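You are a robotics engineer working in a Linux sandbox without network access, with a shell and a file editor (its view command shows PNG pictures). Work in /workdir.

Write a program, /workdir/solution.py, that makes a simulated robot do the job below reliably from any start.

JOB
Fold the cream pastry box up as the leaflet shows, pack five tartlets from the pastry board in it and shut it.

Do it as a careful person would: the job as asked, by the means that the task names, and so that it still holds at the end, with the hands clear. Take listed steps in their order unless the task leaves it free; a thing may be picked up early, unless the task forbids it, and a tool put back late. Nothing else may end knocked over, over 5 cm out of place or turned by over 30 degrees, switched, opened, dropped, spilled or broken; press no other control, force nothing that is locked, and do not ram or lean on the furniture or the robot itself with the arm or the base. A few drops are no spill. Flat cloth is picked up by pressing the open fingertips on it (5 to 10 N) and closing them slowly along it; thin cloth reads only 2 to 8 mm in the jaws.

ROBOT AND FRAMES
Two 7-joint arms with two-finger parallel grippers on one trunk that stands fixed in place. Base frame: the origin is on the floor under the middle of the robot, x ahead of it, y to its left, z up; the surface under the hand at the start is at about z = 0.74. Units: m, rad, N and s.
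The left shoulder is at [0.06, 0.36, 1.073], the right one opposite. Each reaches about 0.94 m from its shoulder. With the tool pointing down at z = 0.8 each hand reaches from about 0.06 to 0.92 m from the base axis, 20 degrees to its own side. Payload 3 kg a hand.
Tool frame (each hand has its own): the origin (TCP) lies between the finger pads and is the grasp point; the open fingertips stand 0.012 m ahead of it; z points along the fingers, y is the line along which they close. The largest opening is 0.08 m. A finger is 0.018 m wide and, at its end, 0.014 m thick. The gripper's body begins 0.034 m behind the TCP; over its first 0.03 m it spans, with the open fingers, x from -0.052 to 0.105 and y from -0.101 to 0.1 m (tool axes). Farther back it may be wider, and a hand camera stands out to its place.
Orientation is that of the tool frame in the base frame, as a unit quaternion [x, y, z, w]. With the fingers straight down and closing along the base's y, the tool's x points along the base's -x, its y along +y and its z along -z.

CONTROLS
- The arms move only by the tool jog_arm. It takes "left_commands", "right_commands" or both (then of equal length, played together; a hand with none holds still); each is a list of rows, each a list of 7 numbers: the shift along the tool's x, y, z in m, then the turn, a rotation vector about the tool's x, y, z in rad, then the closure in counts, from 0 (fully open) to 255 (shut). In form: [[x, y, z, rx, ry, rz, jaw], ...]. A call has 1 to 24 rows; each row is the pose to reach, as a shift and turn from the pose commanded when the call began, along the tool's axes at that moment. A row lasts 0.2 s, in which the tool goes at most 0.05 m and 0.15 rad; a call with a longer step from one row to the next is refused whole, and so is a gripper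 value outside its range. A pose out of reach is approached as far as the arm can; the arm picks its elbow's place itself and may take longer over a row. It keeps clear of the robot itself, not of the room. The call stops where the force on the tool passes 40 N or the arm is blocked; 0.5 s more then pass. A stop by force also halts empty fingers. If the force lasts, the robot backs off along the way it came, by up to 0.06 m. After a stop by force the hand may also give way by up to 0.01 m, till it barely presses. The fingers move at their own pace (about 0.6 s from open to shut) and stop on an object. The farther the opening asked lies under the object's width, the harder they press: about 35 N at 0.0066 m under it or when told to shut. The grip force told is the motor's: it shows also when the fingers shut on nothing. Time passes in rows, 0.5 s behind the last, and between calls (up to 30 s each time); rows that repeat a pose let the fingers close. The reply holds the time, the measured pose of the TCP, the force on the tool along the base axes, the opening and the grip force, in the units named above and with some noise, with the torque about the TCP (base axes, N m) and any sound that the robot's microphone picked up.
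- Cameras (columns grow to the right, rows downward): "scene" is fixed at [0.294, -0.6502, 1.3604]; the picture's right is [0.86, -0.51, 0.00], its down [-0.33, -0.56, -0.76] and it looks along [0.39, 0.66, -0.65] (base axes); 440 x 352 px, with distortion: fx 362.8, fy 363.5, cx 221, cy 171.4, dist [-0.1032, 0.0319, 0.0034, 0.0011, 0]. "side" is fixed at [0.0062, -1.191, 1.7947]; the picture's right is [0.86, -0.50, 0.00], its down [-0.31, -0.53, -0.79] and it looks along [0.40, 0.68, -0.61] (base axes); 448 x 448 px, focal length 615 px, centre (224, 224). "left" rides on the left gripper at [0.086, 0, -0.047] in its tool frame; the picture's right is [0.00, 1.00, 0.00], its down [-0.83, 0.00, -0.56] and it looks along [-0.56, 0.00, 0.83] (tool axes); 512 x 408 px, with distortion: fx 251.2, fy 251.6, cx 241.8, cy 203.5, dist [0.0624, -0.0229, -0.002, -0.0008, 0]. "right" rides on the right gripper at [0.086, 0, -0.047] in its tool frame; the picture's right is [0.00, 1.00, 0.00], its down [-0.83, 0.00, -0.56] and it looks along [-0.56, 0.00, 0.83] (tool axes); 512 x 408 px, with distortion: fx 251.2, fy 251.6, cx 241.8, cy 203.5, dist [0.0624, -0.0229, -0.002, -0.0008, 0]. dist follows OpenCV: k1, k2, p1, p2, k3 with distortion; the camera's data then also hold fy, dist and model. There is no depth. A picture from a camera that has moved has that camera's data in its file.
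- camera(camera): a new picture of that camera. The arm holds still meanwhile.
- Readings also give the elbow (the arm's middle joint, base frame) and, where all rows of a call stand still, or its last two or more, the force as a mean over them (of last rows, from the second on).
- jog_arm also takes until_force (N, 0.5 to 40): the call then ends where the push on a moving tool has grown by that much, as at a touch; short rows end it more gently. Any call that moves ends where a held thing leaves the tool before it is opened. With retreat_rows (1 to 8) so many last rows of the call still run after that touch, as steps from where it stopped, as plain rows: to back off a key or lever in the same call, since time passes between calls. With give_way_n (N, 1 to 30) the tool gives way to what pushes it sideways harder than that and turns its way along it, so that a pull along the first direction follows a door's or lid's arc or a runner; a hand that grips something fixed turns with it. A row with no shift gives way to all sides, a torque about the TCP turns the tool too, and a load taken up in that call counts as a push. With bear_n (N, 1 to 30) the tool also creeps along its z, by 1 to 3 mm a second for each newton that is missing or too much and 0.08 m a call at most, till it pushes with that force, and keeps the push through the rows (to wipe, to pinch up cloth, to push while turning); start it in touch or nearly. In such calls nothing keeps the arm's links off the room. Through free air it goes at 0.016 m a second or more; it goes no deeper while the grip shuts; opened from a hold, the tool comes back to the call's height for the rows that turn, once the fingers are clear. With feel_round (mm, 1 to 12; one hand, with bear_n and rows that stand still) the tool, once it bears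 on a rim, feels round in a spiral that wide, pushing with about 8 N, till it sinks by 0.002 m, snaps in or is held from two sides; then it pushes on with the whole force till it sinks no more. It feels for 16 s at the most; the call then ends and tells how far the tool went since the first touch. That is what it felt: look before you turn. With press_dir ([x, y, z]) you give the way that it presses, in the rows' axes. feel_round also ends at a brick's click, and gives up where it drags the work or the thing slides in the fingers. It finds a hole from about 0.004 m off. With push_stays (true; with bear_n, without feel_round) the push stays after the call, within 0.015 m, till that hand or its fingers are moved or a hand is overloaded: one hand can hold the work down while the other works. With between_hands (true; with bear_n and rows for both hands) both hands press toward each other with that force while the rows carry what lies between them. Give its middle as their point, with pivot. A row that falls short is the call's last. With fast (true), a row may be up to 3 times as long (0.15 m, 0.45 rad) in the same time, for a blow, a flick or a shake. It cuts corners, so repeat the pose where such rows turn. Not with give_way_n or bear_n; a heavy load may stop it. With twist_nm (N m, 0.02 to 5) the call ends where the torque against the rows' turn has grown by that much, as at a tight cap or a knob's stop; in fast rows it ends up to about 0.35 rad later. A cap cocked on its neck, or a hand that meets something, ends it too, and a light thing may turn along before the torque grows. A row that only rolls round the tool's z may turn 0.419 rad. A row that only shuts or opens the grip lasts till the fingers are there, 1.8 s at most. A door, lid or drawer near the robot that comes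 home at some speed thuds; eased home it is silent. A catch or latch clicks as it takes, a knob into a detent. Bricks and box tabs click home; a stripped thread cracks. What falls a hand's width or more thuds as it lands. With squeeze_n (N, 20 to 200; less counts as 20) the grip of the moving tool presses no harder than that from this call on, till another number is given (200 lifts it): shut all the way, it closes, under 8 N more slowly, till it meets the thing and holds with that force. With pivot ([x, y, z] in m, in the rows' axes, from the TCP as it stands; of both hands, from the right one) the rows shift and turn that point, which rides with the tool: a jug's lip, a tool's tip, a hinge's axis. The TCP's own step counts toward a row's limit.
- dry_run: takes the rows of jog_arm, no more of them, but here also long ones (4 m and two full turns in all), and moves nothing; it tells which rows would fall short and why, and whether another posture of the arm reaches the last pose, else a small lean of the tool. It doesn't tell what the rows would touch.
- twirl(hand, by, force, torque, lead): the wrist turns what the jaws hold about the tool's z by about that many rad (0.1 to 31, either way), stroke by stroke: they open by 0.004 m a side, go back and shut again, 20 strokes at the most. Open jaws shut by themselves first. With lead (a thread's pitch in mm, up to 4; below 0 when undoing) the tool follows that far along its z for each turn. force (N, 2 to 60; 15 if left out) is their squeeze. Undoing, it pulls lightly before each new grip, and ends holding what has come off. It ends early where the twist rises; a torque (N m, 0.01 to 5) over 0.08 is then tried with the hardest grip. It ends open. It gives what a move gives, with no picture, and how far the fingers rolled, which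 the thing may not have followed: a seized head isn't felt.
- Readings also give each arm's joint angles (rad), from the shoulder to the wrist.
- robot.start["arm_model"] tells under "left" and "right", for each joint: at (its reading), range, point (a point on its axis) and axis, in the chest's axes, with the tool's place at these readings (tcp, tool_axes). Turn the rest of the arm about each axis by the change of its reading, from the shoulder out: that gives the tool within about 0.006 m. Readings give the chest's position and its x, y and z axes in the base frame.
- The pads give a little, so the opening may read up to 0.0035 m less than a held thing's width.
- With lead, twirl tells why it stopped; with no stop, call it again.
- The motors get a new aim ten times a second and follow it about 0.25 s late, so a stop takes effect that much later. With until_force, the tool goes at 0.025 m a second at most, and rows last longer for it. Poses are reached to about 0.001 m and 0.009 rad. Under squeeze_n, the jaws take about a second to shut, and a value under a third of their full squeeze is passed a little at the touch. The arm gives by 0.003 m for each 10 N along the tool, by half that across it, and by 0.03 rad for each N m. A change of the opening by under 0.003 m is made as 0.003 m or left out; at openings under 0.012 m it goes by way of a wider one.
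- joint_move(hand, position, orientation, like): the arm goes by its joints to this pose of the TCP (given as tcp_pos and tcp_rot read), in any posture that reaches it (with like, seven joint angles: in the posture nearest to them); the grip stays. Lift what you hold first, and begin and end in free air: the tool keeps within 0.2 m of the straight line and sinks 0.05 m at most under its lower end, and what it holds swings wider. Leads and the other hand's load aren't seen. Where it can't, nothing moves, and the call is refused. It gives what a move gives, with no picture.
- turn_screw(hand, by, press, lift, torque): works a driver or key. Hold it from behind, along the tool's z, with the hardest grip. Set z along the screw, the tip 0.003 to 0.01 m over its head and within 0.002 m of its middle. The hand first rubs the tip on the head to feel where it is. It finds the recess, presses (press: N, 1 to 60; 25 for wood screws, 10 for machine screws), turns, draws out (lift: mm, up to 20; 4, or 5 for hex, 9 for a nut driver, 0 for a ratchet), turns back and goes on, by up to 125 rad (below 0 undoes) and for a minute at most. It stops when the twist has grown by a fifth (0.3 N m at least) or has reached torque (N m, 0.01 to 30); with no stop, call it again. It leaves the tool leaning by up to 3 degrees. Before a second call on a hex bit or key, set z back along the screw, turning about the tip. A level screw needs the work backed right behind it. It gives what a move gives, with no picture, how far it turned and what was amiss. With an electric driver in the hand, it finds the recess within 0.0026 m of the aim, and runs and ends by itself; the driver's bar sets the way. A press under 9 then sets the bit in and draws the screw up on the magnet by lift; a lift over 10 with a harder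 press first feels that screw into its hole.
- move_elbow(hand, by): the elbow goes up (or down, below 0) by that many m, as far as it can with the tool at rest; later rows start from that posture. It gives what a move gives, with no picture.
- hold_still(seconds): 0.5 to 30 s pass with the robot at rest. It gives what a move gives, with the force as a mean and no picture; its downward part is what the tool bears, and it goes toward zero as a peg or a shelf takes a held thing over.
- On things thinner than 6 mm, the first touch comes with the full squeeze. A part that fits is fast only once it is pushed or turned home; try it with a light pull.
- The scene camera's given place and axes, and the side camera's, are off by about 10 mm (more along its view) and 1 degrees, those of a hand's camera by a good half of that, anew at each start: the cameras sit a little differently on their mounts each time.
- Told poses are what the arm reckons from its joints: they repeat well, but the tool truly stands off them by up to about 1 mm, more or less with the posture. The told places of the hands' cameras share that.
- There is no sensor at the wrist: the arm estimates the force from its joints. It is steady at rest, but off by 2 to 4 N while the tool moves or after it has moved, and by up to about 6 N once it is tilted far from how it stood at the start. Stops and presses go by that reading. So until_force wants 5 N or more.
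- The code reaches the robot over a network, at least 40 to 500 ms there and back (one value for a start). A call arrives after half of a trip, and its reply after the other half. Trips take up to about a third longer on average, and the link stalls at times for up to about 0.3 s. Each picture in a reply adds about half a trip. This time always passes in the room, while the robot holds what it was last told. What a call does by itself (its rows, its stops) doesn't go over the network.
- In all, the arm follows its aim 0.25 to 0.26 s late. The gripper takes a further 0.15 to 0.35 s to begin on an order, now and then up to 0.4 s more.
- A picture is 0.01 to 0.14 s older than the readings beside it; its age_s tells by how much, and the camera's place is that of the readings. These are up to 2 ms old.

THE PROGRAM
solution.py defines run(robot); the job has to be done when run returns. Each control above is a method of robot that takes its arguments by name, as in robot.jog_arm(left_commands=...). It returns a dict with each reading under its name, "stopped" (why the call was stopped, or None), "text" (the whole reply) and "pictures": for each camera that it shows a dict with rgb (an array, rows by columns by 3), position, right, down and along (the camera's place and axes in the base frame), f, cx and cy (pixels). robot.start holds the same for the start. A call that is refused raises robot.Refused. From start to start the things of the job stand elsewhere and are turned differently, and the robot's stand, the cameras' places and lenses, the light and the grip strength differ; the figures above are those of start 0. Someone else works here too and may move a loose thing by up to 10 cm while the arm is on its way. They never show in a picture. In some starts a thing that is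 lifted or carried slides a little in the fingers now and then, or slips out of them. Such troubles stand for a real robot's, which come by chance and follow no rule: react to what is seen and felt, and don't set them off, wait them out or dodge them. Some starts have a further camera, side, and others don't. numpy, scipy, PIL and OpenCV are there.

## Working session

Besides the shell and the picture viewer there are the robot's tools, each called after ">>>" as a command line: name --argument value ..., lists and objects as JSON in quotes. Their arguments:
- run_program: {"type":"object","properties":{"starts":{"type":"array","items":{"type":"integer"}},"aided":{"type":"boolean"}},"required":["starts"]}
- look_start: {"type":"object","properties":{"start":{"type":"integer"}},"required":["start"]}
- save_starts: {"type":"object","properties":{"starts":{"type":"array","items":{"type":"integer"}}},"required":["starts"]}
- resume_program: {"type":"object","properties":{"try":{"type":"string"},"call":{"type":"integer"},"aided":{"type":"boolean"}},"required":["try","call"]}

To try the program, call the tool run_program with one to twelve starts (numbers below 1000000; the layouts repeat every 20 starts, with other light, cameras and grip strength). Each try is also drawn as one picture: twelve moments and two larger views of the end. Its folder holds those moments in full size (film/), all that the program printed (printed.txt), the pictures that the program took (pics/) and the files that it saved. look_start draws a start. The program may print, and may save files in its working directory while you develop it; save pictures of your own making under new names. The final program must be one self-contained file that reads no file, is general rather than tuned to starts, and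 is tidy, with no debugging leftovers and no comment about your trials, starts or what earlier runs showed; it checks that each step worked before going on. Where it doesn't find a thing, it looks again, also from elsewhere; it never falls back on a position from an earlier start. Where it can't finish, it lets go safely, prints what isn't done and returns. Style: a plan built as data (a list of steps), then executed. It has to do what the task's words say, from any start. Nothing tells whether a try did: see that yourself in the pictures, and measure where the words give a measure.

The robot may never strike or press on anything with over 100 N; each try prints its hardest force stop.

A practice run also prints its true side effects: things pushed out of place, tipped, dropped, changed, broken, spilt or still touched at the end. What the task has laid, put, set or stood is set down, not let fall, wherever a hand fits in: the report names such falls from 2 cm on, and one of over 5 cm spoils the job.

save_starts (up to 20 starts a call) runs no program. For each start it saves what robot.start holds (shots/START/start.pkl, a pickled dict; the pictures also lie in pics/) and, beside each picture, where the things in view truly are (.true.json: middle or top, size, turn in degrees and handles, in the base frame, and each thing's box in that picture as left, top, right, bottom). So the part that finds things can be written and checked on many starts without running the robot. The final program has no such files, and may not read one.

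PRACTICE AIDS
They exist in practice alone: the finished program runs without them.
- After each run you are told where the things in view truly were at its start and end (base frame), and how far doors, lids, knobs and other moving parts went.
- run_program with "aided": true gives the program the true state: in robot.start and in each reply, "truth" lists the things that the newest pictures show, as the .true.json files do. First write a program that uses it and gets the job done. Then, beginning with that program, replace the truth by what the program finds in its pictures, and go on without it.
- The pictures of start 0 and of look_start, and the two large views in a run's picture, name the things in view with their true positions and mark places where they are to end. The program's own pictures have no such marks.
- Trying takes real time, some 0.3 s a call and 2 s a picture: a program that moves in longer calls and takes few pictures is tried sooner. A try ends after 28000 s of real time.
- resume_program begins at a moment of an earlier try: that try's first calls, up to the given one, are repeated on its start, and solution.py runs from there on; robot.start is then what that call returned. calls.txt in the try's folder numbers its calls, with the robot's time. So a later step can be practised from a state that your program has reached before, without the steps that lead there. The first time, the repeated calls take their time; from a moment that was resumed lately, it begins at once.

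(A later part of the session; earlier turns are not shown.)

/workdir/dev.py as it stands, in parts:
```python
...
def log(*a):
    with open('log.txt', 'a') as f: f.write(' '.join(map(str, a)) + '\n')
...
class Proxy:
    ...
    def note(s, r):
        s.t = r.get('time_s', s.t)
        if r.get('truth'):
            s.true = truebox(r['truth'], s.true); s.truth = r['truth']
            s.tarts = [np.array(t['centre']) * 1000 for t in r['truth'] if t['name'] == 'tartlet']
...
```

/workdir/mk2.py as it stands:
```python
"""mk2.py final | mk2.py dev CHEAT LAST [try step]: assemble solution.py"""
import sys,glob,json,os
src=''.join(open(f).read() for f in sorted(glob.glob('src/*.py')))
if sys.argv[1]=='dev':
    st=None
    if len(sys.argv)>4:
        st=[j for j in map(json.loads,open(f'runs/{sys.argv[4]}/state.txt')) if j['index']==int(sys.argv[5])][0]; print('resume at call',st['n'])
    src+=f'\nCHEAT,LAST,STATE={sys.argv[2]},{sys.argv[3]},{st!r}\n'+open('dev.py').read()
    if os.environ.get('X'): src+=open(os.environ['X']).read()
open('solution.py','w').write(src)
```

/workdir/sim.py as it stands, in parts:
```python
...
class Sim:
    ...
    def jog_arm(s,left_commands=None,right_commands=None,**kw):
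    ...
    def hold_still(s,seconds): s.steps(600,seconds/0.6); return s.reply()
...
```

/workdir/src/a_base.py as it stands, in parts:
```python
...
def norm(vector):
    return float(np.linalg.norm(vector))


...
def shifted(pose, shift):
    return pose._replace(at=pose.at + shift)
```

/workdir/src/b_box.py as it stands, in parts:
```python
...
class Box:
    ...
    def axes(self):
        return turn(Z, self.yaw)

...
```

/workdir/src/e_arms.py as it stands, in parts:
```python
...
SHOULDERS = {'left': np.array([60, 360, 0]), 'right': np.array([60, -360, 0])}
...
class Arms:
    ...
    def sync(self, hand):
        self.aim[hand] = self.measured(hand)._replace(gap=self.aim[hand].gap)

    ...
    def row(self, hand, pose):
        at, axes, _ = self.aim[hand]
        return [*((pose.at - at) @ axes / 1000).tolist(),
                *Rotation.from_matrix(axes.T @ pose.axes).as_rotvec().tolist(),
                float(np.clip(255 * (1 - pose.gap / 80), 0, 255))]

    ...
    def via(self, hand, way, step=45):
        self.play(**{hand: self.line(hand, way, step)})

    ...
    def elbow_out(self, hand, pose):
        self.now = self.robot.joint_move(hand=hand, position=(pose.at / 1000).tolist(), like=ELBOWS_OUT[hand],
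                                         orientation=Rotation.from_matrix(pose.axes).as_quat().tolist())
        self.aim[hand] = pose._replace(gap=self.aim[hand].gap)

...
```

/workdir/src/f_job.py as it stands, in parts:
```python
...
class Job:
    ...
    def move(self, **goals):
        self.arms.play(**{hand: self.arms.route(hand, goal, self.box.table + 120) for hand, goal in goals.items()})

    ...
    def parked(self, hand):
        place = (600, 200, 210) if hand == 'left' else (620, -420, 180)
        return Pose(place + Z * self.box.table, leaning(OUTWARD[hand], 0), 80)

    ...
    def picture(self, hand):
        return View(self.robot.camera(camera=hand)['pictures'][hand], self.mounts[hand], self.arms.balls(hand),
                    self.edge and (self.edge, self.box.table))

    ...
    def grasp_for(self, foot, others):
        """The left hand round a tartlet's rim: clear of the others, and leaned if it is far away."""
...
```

```bash
cd /workdir && cat > tmp/x_grip.py <<'EOF'
def extra(job):
    P = job.robot; A = job.arms; job.box.table = 740.
    A.elbow_out('left', job.parked('left'))
    T = sorted(P.tarts, key=lambda t: norm(t - SHOULDERS['left']))
    def say(r): return f'{r["left_finger_gap"] * 1000:.1f}/{r["left_gripper_force"]}{"!" if r["stopped"] else ""}'
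    def call(gaps, dz=0):
        g = A.aim['left']; n = len(gaps)
        poses = [shifted(g, Z * dz * (i + 1) / n)._replace(gap=x) for i, x in enumerate(gaps)]
        r = P.r.jog_arm(left_commands=[A.row('left', p) for p in poses]); A.now = r; A.aim['left'] = poses[-1]
        if r['stopped']: A.sync('left')
        return f'{gaps[-1]}:' + say(r)
    def still(): return 'still ' + say(P.r.hold_still(seconds=0.5))
    plans = ([[47] * 4], [[46] * 4], [[50] * 2, [47] * 2], [[53, 50, 47, 47]], [[52, 49, 46, 46]])
    job.move(left=shifted(job.grasp_for(T[0] - 9 * Z, []), 100 * Z))
    for t, plan in zip(T, plans):
        grasp = job.grasp_for(t - 9 * Z, [u - 9 * Z for u in T]); gap = plan[-1][-1]
        job.move(left=shifted(grasp, 40 * Z))
        for k in range(5):
            g = shifted(grasp, grasp.axes[:, 1] * (1.5, -1.5, 1, -1, 0)[k])
            A.via('left', [g], 15)
            out = [call(p) for p in plan] + [still(), 'up', call([gap] * 4, 25), still(), still()]
            if k in (0, 4):
                job.picture('left'); P.note(P.r.camera(camera='scene')); out.append('z=%.0f' % min(P.tarts, key=lambda u: norm(u - t))[2])
            A.via('left', [g._replace(gap=gap)], 8); out += ['down', say(A.now), call([66] * 3)]
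            log('PLAN', plan, *out)
        A.via('left', [shifted(grasp, 60 * Z)], 15)
EOF
X=tmp/x_grip.py python3 mk2.py dev 0 -1 && sed -n '/^def find_tartlets/,/^def find_board/p' src/d_table.py
```

```text
def find_tartlets(view, level):
    """Feet of the tartlets that stand at this level. The far part of a rim counts most: no wall shows there."""
    top, xs, ys = level + TARTLET_HEIGHT, np.arange(380, 920, 1.5), np.arange(-350, 560, 1.5)
    pastry, places = pastry_from_above(view, xs, ys, top), np.dstack(np.meshgrid(xs, ys, indexing='ij'))

    def mean(image, weights, sizes):
        return cv2.filter2D(np.float32(np.nan_to_num(image)), -1, np.float32(weights / sizes.sum()))

    x, y = np.mgrid[-24:25, -24:25] * 1.5
    radii = np.hypot(x, y) + 1e-6
    disc = radii < TARTLET_RADIUS
    inner, outer = (np.clip(1 - np.abs(radii - TARTLET_RADIUS - d) / 4, 0, 1) / radii for d in (-4, 4))
    height = view.place[2] - top
    away = (places - view.place[:2]) / height
    slant = np.linalg.norm(away, axis=-1)
    even, along_x, along_y = (mean(pastry, (inner - outer) * part, inner) for part in (1, x / radii, y / radii))
    fit = even + (away[..., 0] * along_x + away[..., 1] * along_y) / np.maximum(slant, 0.77)
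    fit *= (mean(~np.isnan(pastry), disc, disc) > 0.9) & (mean(pastry, disc, disc) > 0.5)
    fit *= slant < max(1.8, 160 / height)
    found = []
    while fit.max() > 0.33:
        near = np.linalg.norm(places - places[np.unravel_index(fit.argmax(), fit.shape)], axis=-1)
        found.append(np.array([*places[(fit > 0.9 * fit.max()) & (near < 10)].mean(0), level]))
        fit[near < 42] = 0
    return found


def find_board(view, middle, reach):
```

>>> run_program --starts '[60,73,65]' --aided true

```text
start 60: the program crashed; ended at 97 s after 74 calls; force stops 1, the hardest at 40 N; side effects: none; picture: runs/063_start60/film.png
truly, at the start (base frame, m): cream pastry box middle [0.665, -0.058, 0.741], turned 169.0 degrees; tartlet middle [0.637, 0.191, 0.761], turned -83.0 degrees; cream pastry box inside top [0.665, -0.059, 0.743], turned 169.0 degrees; tartlet middle [0.717, 0.164, 0.761], turned -58.0 degrees; tartlet middle [0.557, 0.217, 0.761], turned -108.0 degrees; tartlet middle [0.702, 0.253, 0.761], turned -8.0 degrees; tartlet middle [0.622, 0.28, 0.761], turned -33.0 degrees; cream pastry box back wall middle [0.646, -0.154, 0.741], turned to -0.0 degrees (shut 90.0, open 0.0); cream pastry box left back ear middle [0.765, -0.176, 0.741], turned to 0.0 degrees (shut 90.0, open 0.0); cream pastry box lid middle [0.629, -0.246, 0.741], turned to 0.0 degrees (shut 90.0, open 0.0); cream pastry box left side middle [0.783, -0.081, 0.741], turned to 0.0 degrees (shut 90.0, open 0.0); cream pastry box right back ear middle [0.528, -0.131, 0.741], turned to 0.0 degrees (shut 90.0, open 0.0); cream pastry box left lid wing middle [0.736, -0.269, 0.741], turned to 0.0 degrees (shut 90.0, open 0.0); cream pastry box right side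 middle [0.546, -0.035, 0.741], turned to 0.0 degrees (shut 90.0, open 0.0); cream pastry box front wall middle [0.683, 0.039, 0.741], turned to -0.0 degrees (shut 90.0, open 0.0); cream pastry box right lid wing middle [0.52, -0.228, 0.741], turned to 0.0 degrees (shut 90.0, open 0.0)
truly, at the end (base frame, m): cream pastry box middle [0.665, -0.058, 0.741], turned 169.0 degrees; tartlet middle [0.637, 0.191, 0.761], turned -83.0 degrees; cream pastry box inside top [0.665, -0.059, 0.743], turned 169.0 degrees; tartlet middle [0.717, 0.164, 0.761], turned -58.0 degrees; tartlet middle [0.557, 0.216, 0.761], turned -110.0 degrees; tartlet middle [0.702, 0.253, 0.761], turned -8.0 degrees; tartlet middle [0.624, 0.281, 0.76], turned -34.0 degrees; pastry board middle [0.65, 0.229, 0.746], turned -108.0 degrees; cream pastry box inner wall middle [0.694, 0.092, 0.741], turned to 0.0 degrees (shut 90.0, open 0.0); cream pastry box right front ear middle [0.565, 0.063, 0.741], turned to -0.0 degrees (shut 90.0, open 0.0); cream pastry box wall top middle [0.689, 0.066, 0.741], turned to -0.0 degrees (shut 90.0, open 0.0); cream pastry box front wall middle [0.683, 0.039, 0.741], turned to -0.0 degrees (shut 90.0, open 0.0); cream pastry box back wall middle [0.646, -0.154, 0.741], turned to -0.0 degrees (shut 90.0, open 0.0); cream pastry box left back ear middle [0.765, -0.176, 0.741], turned to 0.0 degrees (shut 90.0, open 0.0); cream pastry box lid middle [0.629, -0.246, 0.741], turned to 0.0 degrees (shut 90.0, open 0.0); cream pastry box left side middle [0.783, -0.081, 0.741], turned to 0.0 degrees (shut 90.0, open 0.0)
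truly, parts that move: cream pastry box back wall turns from 90 (shut) to 0 (open) degrees: -0 at the start, -0 to -0 on the way, -0 at the end; cream pastry box left back ear turns from 90 (shut) to 0 (open) degrees: 0 at the start, 0 to 0 on the way, 0 at the end; cream pastry box lid turns from 90 (shut) to 0 (open) degrees: 0 at the start, 0 to 0 on the way, 0 at the end; cream pastry box left side turns from 90 (shut) to 0 (open) degrees: 0 at the start, 0 to 0 on the way, 0 at the end; cream pastry box right back ear turns from 90 (shut) to 0 (open) degrees: 0 at the start, 0 to 0 on the way, 0 at the end; cream pastry box left lid wing turns from 90 (shut) to 0 (open) degrees: 0 at the start, 0 to 0 on the way, 0 at the end; cream pastry box right side turns from 90 (shut) to 0 (open) degrees: 0 at the start, 0 to 0 on the way, 0 at the end; cream pastry box front wall turns from 90 (shut) to 0 (open) degrees: -0 at the start, -0 to -0 on the way, -0 at the end
Traceback (most recent call last):
  File "solution.py", line 1666, in run
    if 'extra' in globals(): extra(job)
                             ~~~~~^^^^^
  File "solution.py", line 1695, in extra
    A.via('left', [g._replace(gap=gap)], 8); out += ['down', say(A.now), call([66] * 3)]
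    ~~~~~^^^^^^^^^^^^^^^^^^^^^^^^^^^^^^^^^^
  File "solution.py", line 710, in via
    self.play(**{hand: self.line(hand, way, step)})
    ~~~~~~~~~^^^^^^^^^^^^^^^^^^^^^^^^^^^^^^^^^^^^^^
  File "solution.py", line 687, in play
    raise Failed(stopped)
<run_path>.Failed: stopped in row 4 (left hand): the force on the tool passed its limit at 40 N (the readings are from after the stop); the commanded pose is now the measured one

start 73: the program crashed; ended at 326 s after 201 calls; force stops 1, the hardest at 40 N; side effects: apple tartlet is still touched; picture: runs/063_start73/film.png
truly, at the start (base frame, m): cream pastry box middle [0.631, -0.102, 0.741], turned 162.0 degrees; tartlet middle [0.669, 0.257, 0.761], turned 97.0 degrees; cream pastry box inside top [0.631, -0.104, 0.743], turned 162.0 degrees; tartlet middle [0.749, 0.231, 0.761], turned 72.0 degrees; tartlet middle [0.589, 0.283, 0.761], turned 122.0 degrees; tartlet middle [0.605, 0.194, 0.761], turned 172.0 degrees; tartlet middle [0.685, 0.168, 0.761], turned 147.0 degrees; cream pastry box right back ear middle [0.486, -0.157, 0.741], turned to 0.0 degrees (shut 90.0, open 0.0); cream pastry box right side middle [0.517, -0.064, 0.741], turned to 0.0 degrees (shut 90.0, open 0.0); cream pastry box back wall middle [0.601, -0.195, 0.741], turned to -0.0 degrees (shut 90.0, open 0.0); pastry board middle [0.657, 0.219, 0.746], turned 72.0 degrees; cream pastry box right lid wing middle [0.466, -0.252, 0.741], turned to 0.0 degrees (shut 90.0, open 0.0); cream pastry box lid middle [0.571, -0.284, 0.741], turned to -0.0 degrees (shut 90.0, open 0.0); cream pastry box right front ear middle [0.548, 0.031, 0.741], turned to -0.0 degrees (shut 90.0, open 0.0); cream pastry box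 front wall middle [0.662, -0.009, 0.741], turned to -0.0 degrees (shut 90.0, open 0.0); cream pastry box wall top middle [0.67, 0.017, 0.741], turned to -0.0 degrees (shut 90.0, open 0.0)
truly, at the end (base frame, m): cream pastry box middle [0.631, -0.102, 0.741], turned 162.0 degrees; tartlet middle [0.669, 0.257, 0.761], turned 92.0 degrees; cream pastry box inside top [0.631, -0.104, 0.743], turned 162.0 degrees; tartlet middle [0.751, 0.232, 0.759], turned 72.0 degrees; tartlet middle [0.588, 0.283, 0.761], turned 120.0 degrees; tartlet middle [0.605, 0.194, 0.761], turned 175.0 degrees; tartlet middle [0.684, 0.168, 0.761], turned 152.0 degrees; pastry board middle [0.657, 0.219, 0.746], turned 72.0 degrees; cream pastry box inner wall middle [0.679, 0.043, 0.741], turned to -0.0 degrees (shut 90.0, open 0.0); cream pastry box wall top middle [0.67, 0.017, 0.741], turned to -0.0 degrees (shut 90.0, open 0.0); cream pastry box front wall middle [0.662, -0.009, 0.741], turned to -0.0 degrees (shut 90.0, open 0.0); cream pastry box left front ear middle [0.777, -0.045, 0.741], turned to -0.0 degrees (shut 90.0, open 0.0); cream pastry box right front ear middle [0.548, 0.031, 0.741], turned to -0.0 degrees (shut 90.0, open 0.0); cream pastry box right back ear middle [0.486, -0.157, 0.741], turned to 0.0 degrees (shut 90.0, open 0.0); cream pastry box right side middle [0.517, -0.064, 0.741], turned to 0.0 degrees (shut 90.0, open 0.0); cream pastry box back wall middle [0.601, -0.195, 0.741], turned to -0.0 degrees (shut 90.0, open 0.0)
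truly, parts that move: cream pastry box right back ear turns from 90 (shut) to 0 (open) degrees: 0 at the start, 0 to 0 on the way, 0 at the end; cream pastry box right side turns from 90 (shut) to 0 (open) degrees: 0 at the start, 0 to 0 on the way, 0 at the end; cream pastry box back wall turns from 90 (shut) to 0 (open) degrees: -0 at the start, -0 to -0 on the way, -0 at the end; cream pastry box right lid wing turns from 90 (shut) to 0 (open) degrees: 0 at the start, 0 to 0 on the way, 0 at the end; cream pastry box lid turns from 90 (shut) to 0 (open) degrees: -0 at the start, -0 to -0 on the way, -0 at the end; cream pastry box right front ear turns from 90 (shut) to 0 (open) degrees: -0 at the start, -0 to -0 on the way, -0 at the end; cream pastry box front wall turns from 90 (shut) to 0 (open) degrees: -0 at the start, -0 to -0 on the way, -0 at the end; cream pastry box wall top turns from 90 (shut) to 0 (open) degrees: -0 at the start, -0 to -0 on the way, -0 at the end
Traceback (most recent call last):
  File "solution.py", line 1666, in run
    if 'extra' in globals(): extra(job)
                             ~~~~~^^^^^
  File "solution.py", line 1695, in extra
    A.via('left', [g._replace(gap=gap)], 8); out += ['down', say(A.now), call([66] * 3)]
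    ~~~~~^^^^^^^^^^^^^^^^^^^^^^^^^^^^^^^^^^
  File "solution.py", line 710, in via
    self.play(**{hand: self.line(hand, way, step)})
    ~~~~~~~~~^^^^^^^^^^^^^^^^^^^^^^^^^^^^^^^^^^^^^^
  File "solution.py", line 687, in play
    raise Failed(stopped)
<run_path>.Failed: stopped in row 4 (left hand): the force on the tool passed its limit at 40 N (the readings are from after the stop); the commanded pose is now the measured one

start 65: the program ran to its end; ended at 355 s after 238 calls; force stops 0; side effects: none; picture: runs/063_start65/film.png
truly, at the start (base frame, m): cream pastry box middle [0.699, -0.012, 0.741], turned -170.0 degrees; tartlet middle [0.644, 0.298, 0.761], turned 157.0 degrees; cream pastry box inside top [0.699, -0.013, 0.743], turned -170.0 degrees; tartlet middle [0.805, 0.348, 0.761], turned 107.0 degrees; tartlet middle [0.789, 0.259, 0.761], turned -178.0 degrees; tartlet middle [0.725, 0.323, 0.761], turned 132.0 degrees; tartlet middle [0.708, 0.234, 0.761], turned -153.0 degrees; cream pastry box right side middle [0.58, -0.032, 0.741], turned to 0.0 degrees (shut 90.0, open 0.0); cream pastry box right back ear middle [0.596, -0.128, 0.741], turned to 0.0 degrees (shut 90.0, open 0.0); cream pastry box right front ear middle [0.563, 0.067, 0.741], turned to -0.0 degrees (shut 90.0, open 0.0); cream pastry box back wall middle [0.715, -0.108, 0.741], turned to -0.0 degrees (shut 90.0, open 0.0); cream pastry box front wall middle [0.683, 0.085, 0.741], turned to -0.0 degrees (shut 90.0, open 0.0); cream pastry box wall top middle [0.678, 0.112, 0.741], turned to -0.0 degrees (shut 90.0, open 0.0); cream pastry box inner wall middle [0.673, 0.139, 0.741], turned to 0.0 degrees (shut 90.0, open 0.0); cream pastry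 box right lid wing middle [0.623, -0.222, 0.741], turned to 0.0 degrees (shut 90.0, open 0.0); cream pastry box lid middle [0.731, -0.2, 0.741], turned to 0.0 degrees (shut 90.0, open 0.0)
truly, at the end (base frame, m): cream pastry box middle [0.699, -0.012, 0.741], turned -170.0 degrees; tartlet middle [0.644, 0.298, 0.761], turned 161.0 degrees; cream pastry box inside top [0.699, -0.013, 0.743], turned -170.0 degrees; tartlet middle [0.804, 0.348, 0.761], turned 105.0 degrees; tartlet middle [0.787, 0.259, 0.761], turned -177.0 degrees; tartlet middle [0.725, 0.323, 0.761], turned 134.0 degrees; tartlet middle [0.708, 0.234, 0.761], turned -157.0 degrees; cream pastry box inner wall middle [0.673, 0.139, 0.741], turned to 0.0 degrees (shut 90.0, open 0.0); cream pastry box wall top middle [0.678, 0.112, 0.741], turned to -0.0 degrees (shut 90.0, open 0.0); cream pastry box right front ear middle [0.563, 0.067, 0.741], turned to -0.0 degrees (shut 90.0, open 0.0); cream pastry box front wall middle [0.683, 0.085, 0.741], turned to -0.0 degrees (shut 90.0, open 0.0); cream pastry box lid flap middle [0.746, -0.287, 0.741], turned to 0.0 degrees (shut 90.0, open 0.0); pastry board middle [0.737, 0.285, 0.746], turned 107.0 degrees; cream pastry box right lid wing middle [0.623, -0.222, 0.741], turned to 0.0 degrees (shut 90.0, open 0.0); cream pastry box lid middle [0.731, -0.2, 0.741], turned to 0.0 degrees (shut 90.0, open 0.0); cream pastry box left front ear middle [0.801, 0.107, 0.741], turned to -0.0 degrees (shut 90.0, open 0.0)
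truly, parts that move: cream pastry box right side turns from 90 (shut) to 0 (open) degrees: 0 at the start, 0 to 0 on the way, 0 at the end; cream pastry box right back ear turns from 90 (shut) to 0 (open) degrees: 0 at the start, 0 to 0 on the way, 0 at the end; cream pastry box right front ear turns from 90 (shut) to 0 (open) degrees: -0 at the start, -0 to -0 on the way, -0 at the end; cream pastry box back wall turns from 90 (shut) to 0 (open) degrees: -0 at the start, -0 to -0 on the way, -0 at the end; cream pastry box front wall turns from 90 (shut) to 0 (open) degrees: -0 at the start, -0 to -0 on the way, -0 at the end; cream pastry box wall top turns from 90 (shut) to 0 (open) degrees: -0 at the start, -0 to -0 on the way, -0 at the end; cream pastry box inner wall turns from 90 (shut) to 0 (open) degrees: 0 at the start, 0 to 0 on the way, 0 at the end; cream pastry box right lid wing turns from 90 (shut) to 0 (open) degrees: 0 at the start, 0 to 0 on the way, 0 at the end
```

```bash
cd /workdir && for s in 60 73 65; do echo "== $s"; grep '^PLAN' runs/063_start$s/log.txt | sed 's/PLAN //; s/still //g' | cut -c1-170; done; grep '^#' runs/063_start60/log.txt | tail -14 | cut -c1-150;  grep '^#' runs/063_start73/log.txt | tail -12 | cut -c1-150
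```

```text
== 60
[[47, 47, 47, 47]] 47:46.2/1.4! 46.2/1.6 up 47:46.2/2.2 46.2/1.7 46.2/1.8 z=786 down 46.2/1.3 66:66.1/0.0
[[47, 47, 47, 47]] 47:46.2/2.1! 46.2/1.7 up 47:46.2/1.2 46.2/1.7 46.2/1.8 down 46.2/1.8 66:66.1/0.1
[[47, 47, 47, 47]] 47:40.6/8.6! 47.6/1.0 up 47:47.3/1.0 47.3/1.0 47.3/0.9 down 40.6/8.1 66:65.8/0.0
[[47, 47, 47, 47]] 47:47.3/1.3! 47.3/1.1 up 47:47.3/1.3 47.3/1.3 47.3/0.7 down 47.3/0.8 66:66.1/0.1
[[47, 47, 47, 47]] 47:45.8/2.1! 45.8/1.4 up 47:45.8/1.4 45.8/1.7 45.8/1.9 z=786 down 45.8/1.8 66:65.8/0.1
[[46, 46, 46, 46]] 46:40.6/11.2! 46.5/1.5 up 46:46.5/1.5 46.5/1.4 46.5/1.8 z=786 down 46.2/0.1 66:65.5/0.2
[[46, 46, 46, 46]] 46:46.2/1.5 46.2/2.0 up 46:46.2/1.7! 46.2/1.6 46.2/1.9 down 46.2/1.9 66:66.1/0.1
== 73
[[47, 47, 47, 47]] 47:40.3/12.0! 46.8/0.8 up 47:46.8/1.0 46.8/1.0 46.8/0.9 z=786 down 47.2/1.8 66:65.9/0.0
[[47, 47, 47, 47]] 47:40.3/12.0! 47.2/0.4 up 47:47.2/0.8 47.2/1.3 47.2/1.5 down 47.2/1.6 66:65.9/0.0
[[47, 47, 47, 47]] 47:46.1/2.2! 46.1/1.7 up 47:46.1/1.2 46.1/1.3 46.1/1.4 down 46.1/1.7 66:65.9/0.2
[[47, 47, 47, 47]] 47:46.4/1.3! 46.4/1.1 up 47:46.4/1.2 46.4/1.4 46.4/1.7 down 46.4/2.5 66:66.2/0.1
[[47, 47, 47, 47]] 47:45.7/2.0! 45.7/1.9 up 47:45.7/1.9 45.7/1.6 45.7/2.1 z=786 down 45.7/1.9 66:65.9/0.1
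[[46, 46, 46, 46]] 46:46.1/0.8! 46.1/0.9 up 46:46.1/1.7 46.1/1.3 46.1/0.6 z=786 down 46.1/1.8 66:65.9/0.0
[[46, 46, 46, 46]] 46:44.6/2.2! 44.6/1.7 up 46:44.6/2.4 44.6/1.7 44.6/1.4 down 44.6/2.3 66:65.5/0.1
[[46, 46, 46, 46]] 46:46.1/1.8! 46.1/1.3 up 46:46.1/1.6 46.1/1.2 46.1/1.4 down 46.1/1.1 66:65.9/0.1
[[46, 46, 46, 46]] 46:45.0/2.2! 45.0/1.9 up 46:45.0/1.8 45.0/1.7 45.0/1.6 down 45.4/2.5 66:66.2/0.1
[[46, 46, 46, 46]] 46:44.6/2.2! 44.6/2.1 up 46:44.6/2.1 44.6/1.8 44.6/1.7 z=786 down 44.6/1.6 66:65.9/0.2
[[50, 50], [47, 47]] 50:49.7/0.4 47:42.5/19.7! 47.2/0.7 up 47:47.2/0.5 47.2/0.3 47.2/0.4 z=786 down 47.2/0.2 66:66.2/0.0
[[50, 50], [47, 47]] 50:50.0/0.0 47:47.2/0.0 47.2/0.1 up 47:47.2/0.4 47.2/0.1 47.2/0.0 down 47.2/0.5 66:66.2/0.1
[[50, 50], [47, 47]] 50:50.4/0.1 47:45.0/0.4 47.9/0.0 up 47:47.9/0.1 47.9/0.1 47.9/0.1 down 47.9/0.0 66:65.9/0.1
[[50, 50], [47, 47]] 50:50.0/0.1 47:47.2/0.7 47.2/0.7 up 47:47.2/0.9 47.2/0.3 47.2/0.9 down 47.2/0.8 66:66.2/0.0
[[50, 50], [47, 47]] 50:50.0/0.1 47:47.2/3.1 47.9/0.1 up 47:47.9/0.1 47.9/0.0 47.9/0.1 z=761 down 47.9/0.0 66:65.9/0.1
[[53, 50, 47, 47]] 47:46.1/1.9! 46.1/1.8 up 47:46.1/1.8 46.1/1.1 46.1/1.6 z=786 down 46.1/1.3 66:66.2/0.0
[[53, 50, 47, 47]] 47:46.4/1.5! 46.1/1.6 up 47:46.1/1.4 46.1/1.6 46.1/1.5 down 46.4/1.2 66:66.2/0.0
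[[53, 50, 47, 47]] 47:46.1/1.6! 46.1/1.4 up 47:46.1/0.8 46.1/1.3 46.1/0.9 down 46.1/1.8 66:66.2/0.2
[[53, 50, 47, 47]] 47:46.1/1.4! 46.1/0.9 up 47:46.1/1.6 46.1/1.1 46.1/1.5 down 46.1/1.2 66:65.9/0.0
[[53, 50, 47, 47]] 47:46.1/0.9! 46.1/1.1 up 47:46.1/0.8 46.1/1.2 46.1/1.8 z=786 down 46.1/2.0 66:65.9/0.0
== 65
[[47, 47, 47, 47]] 47:47.3/0.5 47.3/1.1 up 47:47.3/0.6 47.3/0.7 47.3/0.9 z=787 down 47.3/0.9 66:66.3/0.1
[[47, 47, 47, 47]] 47:41.3/8.1! 47.3/1.0 up 47:47.2/0.8 47.2/1.0 47.2/1.0 down 47.3/1.2 66:66.2/0.0
[[47, 47, 47, 47]] 47:47.1/0.7! 47.1/1.3 up 47:47.1/0.4 47.1/0.6 47.1/0.7 down 47.2/0.7 66:66.1/0.1
[[47, 47, 47, 47]] 47:47.4/0.2 47.4/0.7 up 47:47.4/0.1 47.4/0.5 47.4/0.5 down 47.4/1.0 66:66.4/0.1
[[47, 47, 47, 47]] 47:46.5/1.3! 46.4/1.0 up 47:46.4/0.8 46.4/1.1 46.4/1.0 z=786 down 46.4/1.3 66:66.4/0.0
[[46, 46, 46, 46]] 46:46.3/1.2 46.1/1.7 up 46:46.1/1.4! 46.1/0.7 46.1/1.4 z=767 down 46.1/0.9 66:66.1/0.1
[[46, 46, 46, 46]] 46:46.5/0.9 46.5/1.7 up 46:46.5/1.7 46.5/0.7 46.5/1.2 down 46.6/0.9 66:66.5/0.1
[[46, 46, 46, 46]] 46:46.2/1.9 46.1/1.2 up 46:46.1/0.9! 46.1/1.4 46.1/0.6 down 46.1/1.1 66:66.1/0.0
[[46, 46, 46, 46]] 46:46.6/0.8 46.5/0.7 up 46:46.5/1.0 46.5/0.8 46.5/1.1 down 46.4/0.9 66:66.4/0.0
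[[46, 46, 46, 46]] 46:45.9/1.6! 45.8/1.6 up 46:45.8/0.8 45.8/1.6 45.8/1.3 z=786 down 45.8/1.3 66:65.7/0.2
[[50, 50], [47, 47]] 50:49.9/0.6 47:41.8/9.6! 47.4/0.7 up 47:47.4/1.0 47.4/1.0 47.4/1.3 z=786 down 47.4/0.7 66:66.4/0.0
[[50, 50], [47, 47]] 50:50.4/0.0 47:41.8/9.6! 47.2/6.3 up 47:47.5/0.7 47.5/0.8 47.5/0.9 down 46.3/2.1 66:66.0/0.0
[[50, 50], [47, 47]] 50:50.1/0.1 47:46.7/0.9! 46.6/0.7 up 47:46.6/1.0 46.6/1.6 46.6/0.9 down 46.6/0.8 66:65.6/0.1
[[50, 50], [47, 47]] 50:49.7/0.0 47:47.3/1.4 47.1/0.4 up 47:47.1/1.2! 47.1/0.9 47.1/0.6 down 47.2/0.9 66:66.1/0.0
[[50, 50], [47, 47]] 50:50.2/0.4 47:46.8/0.9! 46.7/0.5 up 47:46.7/0.7 46.7/1.3 46.7/1.5 z=786 down 46.7/0.9 66:65.7/0.1
[[53, 50, 47, 47]] 47:47.2/1.1 47.0/0.5 up 47:47.0/1.2! 47.0/0.7 47.0/0.4 z=766 down 47.0/0.5 66:66.0/0.1
[[53, 50, 47, 47]] 47:47.4/1.1 47.3/1.3 up 47:47.3/0.4 47.5/1.5 47.4/0.7 down 47.3/0.8 66:66.3/0.0
[[53, 50, 47, 47]] 47:41.2/9.0! 47.3/0.3 up 47:47.4/0.8 47.4/0.3 47.4/0.2 down 47.3/0.6 66:66.4/0.0
[[53, 50, 47, 47]] 47:46.3/1.0! 46.3/1.3 up 47:46.3/1.3 46.3/0.9 46.3/0.8 down 46.3/0.5 66:66.3/0.1
[[53, 50, 47, 47]] 47:41.3/8.9! 47.4/0.5 up 47:47.4/0.7 47.4/0.9 47.4/0.1 z=786 down 47.4/0.4 66:66.4/0.2
[[52, 49, 46, 46]] 46:45.9/1.8 45.6/1.9 up 46:45.6/1.3! 45.6/1.2 45.6/1.5 z=762 down 45.6/1.7 66:65.6/0.0
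[[52, 49, 46, 46]] 46:46.3/1.2 46.1/1.4 up 46:46.1/1.8! 46.1/0.9 46.1/1.6 down 46.1/1.3 66:66.1/0.0
[[52, 49, 46, 46]] 46:45.5/1.9! 45.4/1.7 up 46:45.4/1.6 45.4/1.3 45.4/1.0 down 45.4/1.7 66:66.4/0.1
[[52, 49, 46, 46]] 46:45.6/2.1! 45.5/0.7 up 46:45.5/1.8 45.5/1.7 45.5/1.0 down 45.5/1.5 66:66.5/0.1
[[52, 49, 46, 46]] 46:45.5/1.9! 45.4/2.0 up 46:45.4/1.6 45.4/1.7 45.4/1.7 z=786 down 45.4/1.0 66:66.4/0.1
#9 30s  l |
#10 39s  l F[ 2 -1  6] g40.6/8.1 |
#11 41s  l |
#12 50s  l g47.3/0.8 |
#13 52s  l |
#15 61s  l g45.8/1.8 |
#16 64s  l |
#17 66s  l |
#18 67s  l |
#20 77s  l |
#21 79s  l |
#22 87s  l g46.2/1.9 |
#23 89s  l |
#24 97s  l e[-0.4  0.1 12.7] | stops so far: 1, the hardest at 40 N stopped in row 4 (left hand): the force on the tool passed its limit at 40 N (the 
#49 253s  l |
#50 264s  l g46.4/1.2 |
#51 267s  l |
#52 277s  l g46.1/1.8 |
#53 280s  l |
#54 290s  l g46.1/1.2 |
#55 294s  l |
#57 305s  l g46.1/2.0 |
#58 309s  l |
#59 311s  l |
#60 312s  l |
#62 325s  l e[-0.7 -0.6 11.1] | stops so far: 1, the hardest at 40 N stopped in row 4 (left hand): the force on the tool passed its limit at 40 N (the
```

```bash
cd /workdir && for r in runs/05[5-9]_start* runs/06[01]_start*; do g=$(grep -E 'take_wall:2' $r/log.txt | sed -E 's/.*g([0-9.]+\/[0-9.]+).*/\1/' | head -2 | tr '\n' ' '); f=$(grep -E 'fetch_tartlet:4' $r/log.txt | sed -E 's/.*g([0-9.]+\/[0-9.]+) \|( stopped in row ([0-9]))?.*/\1!\3/; s/!$//; s/^#.*/-/' | tr '\n' ' '); [ -n "$f" ] && echo "$(basename $r) [$g] $f"; done; sed -n 285,296p runs/061_start73/calls.txt | cut -c1-200
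```

```text
057_start41 [2.8/42.2 2.8/42.1 ] 44.4/1.7 44.0/2.4!5 44.0/2.2 44.4/2.1 44.4/2.0 44.4/2.3 44.4/1.9 
057_start44 [2.9/33.9 2.9/33.6 ] 44.5/1.7 44.1/2.5!5 44.1/1.8 44.5/2.1 44.1/2.2!5 44.1/2.0 44.5/1.7 
058_start42 [2.6/37.2 2.6/37.2 ] 44.6/2.7 
058_start46 [2.8/37.7 2.8/37.3 ] 44.8/2.9 44.5/2.6 44.8/3.1 44.5/2.6 44.2/2.8 
058_start55 [2.7/34.0 2.7/33.8 ] 44.7/2.1 44.4/2.3 44.7/2.4 44.4/2.4 44.7/2.1 
058_start59 [2.9/33.8 2.9/33.8 ] 44.5/2.7 44.2/2.5 44.7/2.1 44.5/1.9 44.2/2.1 44.5/1.9 
058_start68 [2.9/35.0 2.9/34.7 ] 44.3/2.6 44.6/2.1 44.3/2.4 44.6/2.3 44.3/2.4 
058_start72 [2.9/44.9 2.9/44.3 ] 44.5/2.5 44.5/1.6 44.5/2.0 44.5/1.9 
059_start42 [2.6/37.2 2.6/37.3 ] 44.2/3.0 44.6/2.0 44.6/3.0 44.6/2.1 44.2/2.5 
059_start49 [2.8/26.2 2.8/26.1 ] 44.4/2.1 44.8/1.7 44.6/1.8 44.4/2.7 44.4/1.6 
059_start56 [2.7/45.0 2.7/45.0 ] 44.7/2.2 44.1/2.8!5 44.1/2.6 44.7/2.3 44.4/1.6 44.1/2.9!5 44.1/2.7 
059_start72 [2.9/44.2 2.9/43.9 ] 44.5/1.9 44.5/1.5 44.5/1.9 44.5/1.6 
060_start72 [2.9/44.2 2.9/43.4 ] 44.3/2.2 44.5/1.6 44.5/1.8 44.5/2.3 44.5/2.5 
061_start60 [2.8/24.9 2.8/25.0 ] 42.3/4.7!3 42.3/4.5 39.5/12.6!2 42.3/19.4 38.8/11.1!4 44.4/1.2 43.0/3.6!3 42.7/3.1 39.2/12.5!4 44.1/1.2 42.3/4.8!2 44.4/1.3 
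061_start63 [2.9/38.0 2.9/37.7 ] 44.2/2.2 44.2/2.1 44.4/2.2 44.0/2.4 44.0/1.7 44.4/2.1 44.0/2.1 44.0/2.5 
061_start65 [2.9/21.7 2.9/21.9 ] 44.9/1.7 44.7/2.2 44.7/2.6 44.4/1.8 44.9/2.1 
061_start67 [2.8/41.0 2.8/40.7 ] 44.2/2.3 44.4/1.6 44.4/2.2 44.4/2.1 44.2/2.3 44.2/2.5 
061_start70 [2.7/26.8 3.0/27.1 ] 44.5/1.9 44.5/2.4 44.8/2.1 44.5/2.6 44.8/2.5 
061_start71 [2.7/34.7 2.7/34.7 ] 44.7/2.6 44.1/2.3 44.7/1.7 44.4/2.4 44.7/2.1 
061_start73 [2.9/40.7 2.9/40.7 ] 42.5/4.4!2 42.5/4.0 44.3/2.4!5 44.3/2.6 42.5/4.9!2 42.5/4.3 42.5/30.6!2 44.3/0.9 42.8/3.0!2 42.8/2.8 44.3/2.4 
061_start74 [2.7/36.5 2.7/35.7 ] 44.5/1.9 44.5/1.6 44.5/1.4 44.1/1.8!5 44.1/1.9 44.5/2.3 
285 697.3 s jog_arm
286 697.8 s camera
287 699.7 s jog_arm
288 700.2 s camera
289 701.9 s jog_arm
290 703.6 s jog_arm
291 705.6 s jog_arm
292 707.2 s jog_arm
293 711.1 s jog_arm
294 713.4 s jog_arm
295 714.1 s camera
296 717.2 s jog_arm
```

```bash
cd /workdir && cat > tmp/x_grip.py <<'EOF'
def extra(job):
    P = job.robot; A = job.arms; job.box.table = 740.
    A.elbow_out('left', job.parked('left'))
    T = sorted(P.tarts, key=lambda t: norm(t - SHOULDERS['left'])); t0 = [0]
    def say(r): return f'{r["time_s"] - t0[0]:.1f}s {r["left_finger_gap"] * 1000:.1f}/{r["left_gripper_force"]}{"!" + r["stopped"][15] if r["stopped"] else ""}'
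    def call(gaps, dz=0, **kw):
        g = A.aim['left']; n = len(gaps); t0[0] = P.r.hold_still(seconds=0.5)['time_s']
        poses = [shifted(g, Z * dz * (i + 1) / n)._replace(gap=x) for i, x in enumerate(gaps)]
        r = P.r.jog_arm(left_commands=[A.row('left', p) for p in poses], **kw); A.now = r; A.aim['left'] = poses[-1]
        if r['stopped']: A.sync('left')
        return say(r)
    def still(): return say(P.r.hold_still(seconds=0.5))
    plans = (('move', [44], -1, {}), ('move5', [44] * 5, -2, {}), ('42', [42] * 5, 0, {}), ('sq', [44] * 5, 0, dict(squeeze_n=20)), ('sqmove', [44], -1, dict(squeeze_n=20)))
    job.move(left=shifted(job.grasp_for(T[0] - 9 * Z, []), 100 * Z))
    for t, (name, gaps, dz, kw) in zip(T, plans):
        grasp = job.grasp_for(t - 9 * Z, [u - 9 * Z for u in T])
        job.move(left=shifted(grasp, 40 * Z))
        for k in range(6):
            g = shifted(grasp, grasp.axes[:, 1] * (1.5, -1.5, 1, -1, 0, 0)[k] - dz * Z)
            A.via('left', [g], 15)
            log('PLAN', name, *[s + ' |' for s in (call(gaps, dz, **kw), still(), still(), still())])
            call([66] * 3)
        A.via('left', [shifted(grasp, 60 * Z)], 15)
EOF
X=tmp/x_grip.py python3 mk2.py dev 0 -1
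```

```text
(no output)
```

>>> run_program --starts '[60,73,65]' --aided true

```text
start 60: the program ran to its end; ended at 335 s after 253 calls; force stops 0; side effects: apple tartlet broken; picture: runs/064_start60/film.png
truly, at the start (base frame, m): cream pastry box middle [0.665, -0.058, 0.741], turned 169.0 degrees; tartlet middle [0.637, 0.191, 0.761], turned -83.0 degrees; cream pastry box inside top [0.665, -0.059, 0.743], turned 169.0 degrees; tartlet middle [0.717, 0.164, 0.761], turned -58.0 degrees; tartlet middle [0.557, 0.217, 0.761], turned -108.0 degrees; tartlet middle [0.702, 0.253, 0.761], turned -8.0 degrees; tartlet middle [0.622, 0.28, 0.761], turned -33.0 degrees; cream pastry box back wall middle [0.646, -0.154, 0.741], turned to -0.0 degrees (shut 90.0, open 0.0); cream pastry box left back ear middle [0.765, -0.176, 0.741], turned to 0.0 degrees (shut 90.0, open 0.0); cream pastry box lid middle [0.629, -0.246, 0.741], turned to 0.0 degrees (shut 90.0, open 0.0); cream pastry box left side middle [0.783, -0.081, 0.741], turned to 0.0 degrees (shut 90.0, open 0.0); cream pastry box right back ear middle [0.528, -0.131, 0.741], turned to 0.0 degrees (shut 90.0, open 0.0); cream pastry box left lid wing middle [0.736, -0.269, 0.741], turned to 0.0 degrees (shut 90.0, open 0.0); cream pastry box right side middle [0.546, -0.035, 0.741], turned to 0.0 degrees (shut 90.0, open 0.0); cream pastry box front wall middle [0.683, 0.039, 0.741], turned to -0.0 degrees (shut 90.0, open 0.0); cream pastry box right lid wing middle [0.52, -0.228, 0.741], turned to 0.0 degrees (shut 90.0, open 0.0)
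truly, at the end (base frame, m): cream pastry box middle [0.665, -0.058, 0.741], turned 169.0 degrees; tartlet middle [0.637, 0.191, 0.761], turned -83.0 degrees; cream pastry box inside top [0.665, -0.059, 0.743], turned 169.0 degrees; tartlet middle [0.716, 0.164, 0.761], turned -57.0 degrees; tartlet middle [0.558, 0.217, 0.761], turned -111.0 degrees; tartlet middle [0.702, 0.253, 0.761], turned -8.0 degrees; tartlet middle [0.623, 0.28, 0.761], turned -35.0 degrees; cream pastry box lid flap middle [0.612, -0.333, 0.741], turned to 0.0 degrees (shut 90.0, open 0.0); pastry board middle [0.65, 0.228, 0.746], turned -108.0 degrees; cream pastry box lid middle [0.629, -0.246, 0.741], turned to 0.0 degrees (shut 90.0, open 0.0); cream pastry box right front ear middle [0.565, 0.063, 0.741], turned to -0.0 degrees (shut 90.0, open 0.0); cream pastry box inner wall middle [0.694, 0.092, 0.741], turned to 0.0 degrees (shut 90.0, open 0.0); cream pastry box left lid wing middle [0.736, -0.269, 0.741], turned to 0.0 degrees (shut 90.0, open 0.0); cream pastry box wall top middle [0.689, 0.066, 0.741], turned to -0.0 degrees (shut 90.0, open 0.0); cream pastry box front wall middle [0.683, 0.039, 0.741], turned to -0.0 degrees (shut 90.0, open 0.0); cream pastry box right lid wing middle [0.52, -0.228, 0.741], turned to 0.0 degrees (shut 90.0, open 0.0)
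truly, parts that move: cream pastry box back wall turns from 90 (shut) to 0 (open) degrees: -0 at the start, -0 to -0 on the way, -0 at the end; cream pastry box left back ear turns from 90 (shut) to 0 (open) degrees: 0 at the start, 0 to 0 on the way, 0 at the end; cream pastry box lid turns from 90 (shut) to 0 (open) degrees: 0 at the start, 0 to 0 on the way, 0 at the end; cream pastry box left side turns from 90 (shut) to 0 (open) degrees: 0 at the start, 0 to 0 on the way, 0 at the end; cream pastry box right back ear turns from 90 (shut) to 0 (open) degrees: 0 at the start, 0 to 0 on the way, 0 at the end; cream pastry box left lid wing turns from 90 (shut) to 0 (open) degrees: 0 at the start, 0 to 0 on the way, 0 at the end; cream pastry box right side turns from 90 (shut) to 0 (open) degrees: 0 at the start, 0 to 0 on the way, 0 at the end; cream pastry box front wall turns from 90 (shut) to 0 (open) degrees: -0 at the start, -0 to -0 on the way, -0 at the end

start 73: the program ran to its end; ended at 417 s after 253 calls; force stops 0; side effects: apple tartlet broken; picture: runs/064_start73/film.png
truly, at the start (base frame, m): cream pastry box middle [0.631, -0.102, 0.741], turned 162.0 degrees; tartlet middle [0.669, 0.257, 0.761], turned 97.0 degrees; cream pastry box inside top [0.631, -0.104, 0.743], turned 162.0 degrees; tartlet middle [0.749, 0.231, 0.761], turned 72.0 degrees; tartlet middle [0.589, 0.283, 0.761], turned 122.0 degrees; tartlet middle [0.605, 0.194, 0.761], turned 172.0 degrees; tartlet middle [0.685, 0.168, 0.761], turned 147.0 degrees; cream pastry box right back ear middle [0.486, -0.157, 0.741], turned to 0.0 degrees (shut 90.0, open 0.0); cream pastry box right side middle [0.517, -0.064, 0.741], turned to 0.0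 degrees (shut 90.0, open 0.0); cream pastry box back wall middle [0.601, -0.195, 0.741], turned to -0.0 degrees (shut 90.0, open 0.0); pastry board middle [0.657, 0.219, 0.746], turned 72.0 degrees; cream pastry box right lid wing middle [0.466, -0.252, 0.741], turned to 0.0 degrees (shut 90.0, open 0.0); cream pastry box lid middle [0.571, -0.284, 0.741], turned to -0.0 degrees (shut 90.0, open 0.0); cream pastry box right front ear middle [0.548, 0.031, 0.741], turned to -0.0 degrees (shut 90.0, open 0.0); cream pastry box front wall middle [0.662, -0.009, 0.741], turned to -0.0 degrees (shut 90.0, open 0.0); cream pastry box wall top middle [0.67, 0.017, 0.741], turned to -0.0 degrees (shut 90.0, open 0.0)
truly, at the end (base frame, m): cream pastry box middle [0.631, -0.102, 0.741], turned 162.0 degrees; tartlet middle [0.669, 0.257, 0.761], turned 92.0 degrees; cream pastry box inside top [0.631, -0.104, 0.743], turned 162.0 degrees; tartlet middle [0.749, 0.23, 0.761], turned 69.0 degrees; tartlet middle [0.589, 0.283, 0.761], turned 119.0 degrees; tartlet middle [0.605, 0.194, 0.761], turned 175.0 degrees; tartlet middle [0.684, 0.169, 0.761], turned 152.0 degrees; cream pastry box lid flap middle [0.544, -0.368, 0.741], turned to 0.0 degrees (shut 90.0, open 0.0); cream pastry box left lid wing middle [0.675, -0.321, 0.741], turned to 0.0 degrees (shut 90.0, open 0.0); pastry board middle [0.657, 0.219, 0.746], turned 72.0 degrees; cream pastry box lid middle [0.571, -0.284, 0.741], turned to -0.0 degrees (shut 90.0, open 0.0); cream pastry box inner wall middle [0.679, 0.043, 0.741], turned to -0.0 degrees (shut 90.0, open 0.0); cream pastry box right front ear middle [0.548, 0.031, 0.741], turned to -0.0 degrees (shut 90.0, open 0.0); cream pastry box left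 back ear middle [0.715, -0.232, 0.741], turned to 0.0 degrees (shut 90.0, open 0.0); cream pastry box wall top middle [0.67, 0.017, 0.741], turned to -0.0 degrees (shut 90.0, open 0.0); cream pastry box back wall middle [0.601, -0.195, 0.741], turned to -0.0 degrees (shut 90.0, open 0.0)
truly, parts that move: cream pastry box right back ear turns from 90 (shut) to 0 (open) degrees: 0 at the start, 0 to 0 on the way, 0 at the end; cream pastry box right side turns from 90 (shut) to 0 (open) degrees: 0 at the start, 0 to 0 on the way, 0 at the end; cream pastry box back wall turns from 90 (shut) to 0 (open) degrees: -0 at the start, -0 to -0 on the way, -0 at the end; cream pastry box right lid wing turns from 90 (shut) to 0 (open) degrees: 0 at the start, 0 to 0 on the way, 0 at the end; cream pastry box lid turns from 90 (shut) to 0 (open) degrees: -0 at the start, -0 to -0 on the way, -0 at the end; cream pastry box right front ear turns from 90 (shut) to 0 (open) degrees: -0 at the start, -0 to -0 on the way, -0 at the end; cream pastry box front wall turns from 90 (shut) to 0 (open) degrees: -0 at the start, -0 to -0 on the way, -0 at the end; cream pastry box wall top turns from 90 (shut) to 0 (open) degrees: -0 at the start, -0 to -0 on the way, -0 at the end

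start 65: the program ran to its end; ended at 389 s after 253 calls; force stops 0; side effects: apple tartlet broken; picture: runs/064_start65/film.png
truly, at the start (base frame, m): cream pastry box middle [0.699, -0.012, 0.741], turned -170.0 degrees; tartlet middle [0.644, 0.298, 0.761], turned 157.0 degrees; cream pastry box inside top [0.699, -0.013, 0.743], turned -170.0 degrees; tartlet middle [0.805, 0.348, 0.761], turned 107.0 degrees; tartlet middle [0.789, 0.259, 0.761], turned -178.0 degrees; tartlet middle [0.725, 0.323, 0.761], turned 132.0 degrees; tartlet middle [0.708, 0.234, 0.761], turned -153.0 degrees; cream pastry box right side middle [0.58, -0.032, 0.741], turned to 0.0 degrees (shut 90.0, open 0.0); cream pastry box right back ear middle [0.596, -0.128, 0.741], turned to 0.0 degrees (shut 90.0, open 0.0); cream pastry box right front ear middle [0.563, 0.067, 0.741], turned to -0.0 degrees (shut 90.0, open 0.0); cream pastry box back wall middle [0.715, -0.108, 0.741], turned to -0.0 degrees (shut 90.0, open 0.0); cream pastry box front wall middle [0.683, 0.085, 0.741], turned to -0.0 degrees (shut 90.0, open 0.0); cream pastry box wall top middle [0.678, 0.112, 0.741], turned to -0.0 degrees (shut 90.0, open 0.0); cream pastry box inner wall middle [0.673, 0.139, 0.741], turned to 0.0 degrees (shut 90.0, open 0.0); cream pastry box right lid wing middle [0.623, -0.222, 0.741], turned to 0.0 degrees (shut 90.0, open 0.0); cream pastry box lid middle [0.731, -0.2, 0.741], turned to 0.0 degrees (shut 90.0, open 0.0)
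truly, at the end (base frame, m): cream pastry box middle [0.699, -0.012, 0.741], turned -170.0 degrees; tartlet middle [0.644, 0.298, 0.761], turned 162.0 degrees; cream pastry box inside top [0.699, -0.013, 0.743], turned -170.0 degrees; tartlet middle [0.804, 0.347, 0.761], turned 105.0 degrees; tartlet middle [0.789, 0.259, 0.761], turned -177.0 degrees; tartlet middle [0.725, 0.323, 0.761], turned 133.0 degrees; tartlet middle [0.709, 0.234, 0.761], turned -156.0 degrees; cream pastry box inner wall middle [0.673, 0.139, 0.741], turned to 0.0 degrees (shut 90.0, open 0.0); cream pastry box wall top middle [0.678, 0.112, 0.741], turned to -0.0 degrees (shut 90.0, open 0.0); cream pastry box right front ear middle [0.563, 0.067, 0.741], turned to -0.0 degrees (shut 90.0, open 0.0); cream pastry box front wall middle [0.683, 0.085, 0.741], turned to -0.0 degrees (shut 90.0, open 0.0); cream pastry box lid flap middle [0.746, -0.287, 0.741], turned to 0.0 degrees (shut 90.0, open 0.0); pastry board middle [0.736, 0.285, 0.746], turned 107.0 degrees; cream pastry box right lid wing middle [0.623, -0.222, 0.741], turned to 0.0 degrees (shut 90.0, open 0.0); cream pastry box lid middle [0.731, -0.2, 0.741], turned to 0.0 degrees (shut 90.0, open 0.0); cream pastry box left front ear middle [0.801, 0.107, 0.741], turned to -0.0 degrees (shut 90.0, open 0.0)
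truly, parts that move: cream pastry box right side turns from 90 (shut) to 0 (open) degrees: 0 at the start, 0 to 0 on the way, 0 at the end; cream pastry box right back ear turns from 90 (shut) to 0 (open) degrees: 0 at the start, 0 to 0 on the way, 0 at the end; cream pastry box right front ear turns from 90 (shut) to 0 (open) degrees: -0 at the start, -0 to -0 on the way, -0 at the end; cream pastry box back wall turns from 90 (shut) to 0 (open) degrees: -0 at the start, -0 to -0 on the way, -0 at the end; cream pastry box front wall turns from 90 (shut) to 0 (open) degrees: -0 at the start, -0 to -0 on the way, -0 at the end; cream pastry box wall top turns from 90 (shut) to 0 (open) degrees: -0 at the start, -0 to -0 on the way, -0 at the end; cream pastry box inner wall turns from 90 (shut) to 0 (open) degrees: 0 at the start, 0 to 0 on the way, 0 at the end; cream pastry box right lid wing turns from 90 (shut) to 0 (open) degrees: 0 at the start, 0 to 0 on the way, 0 at the end
```

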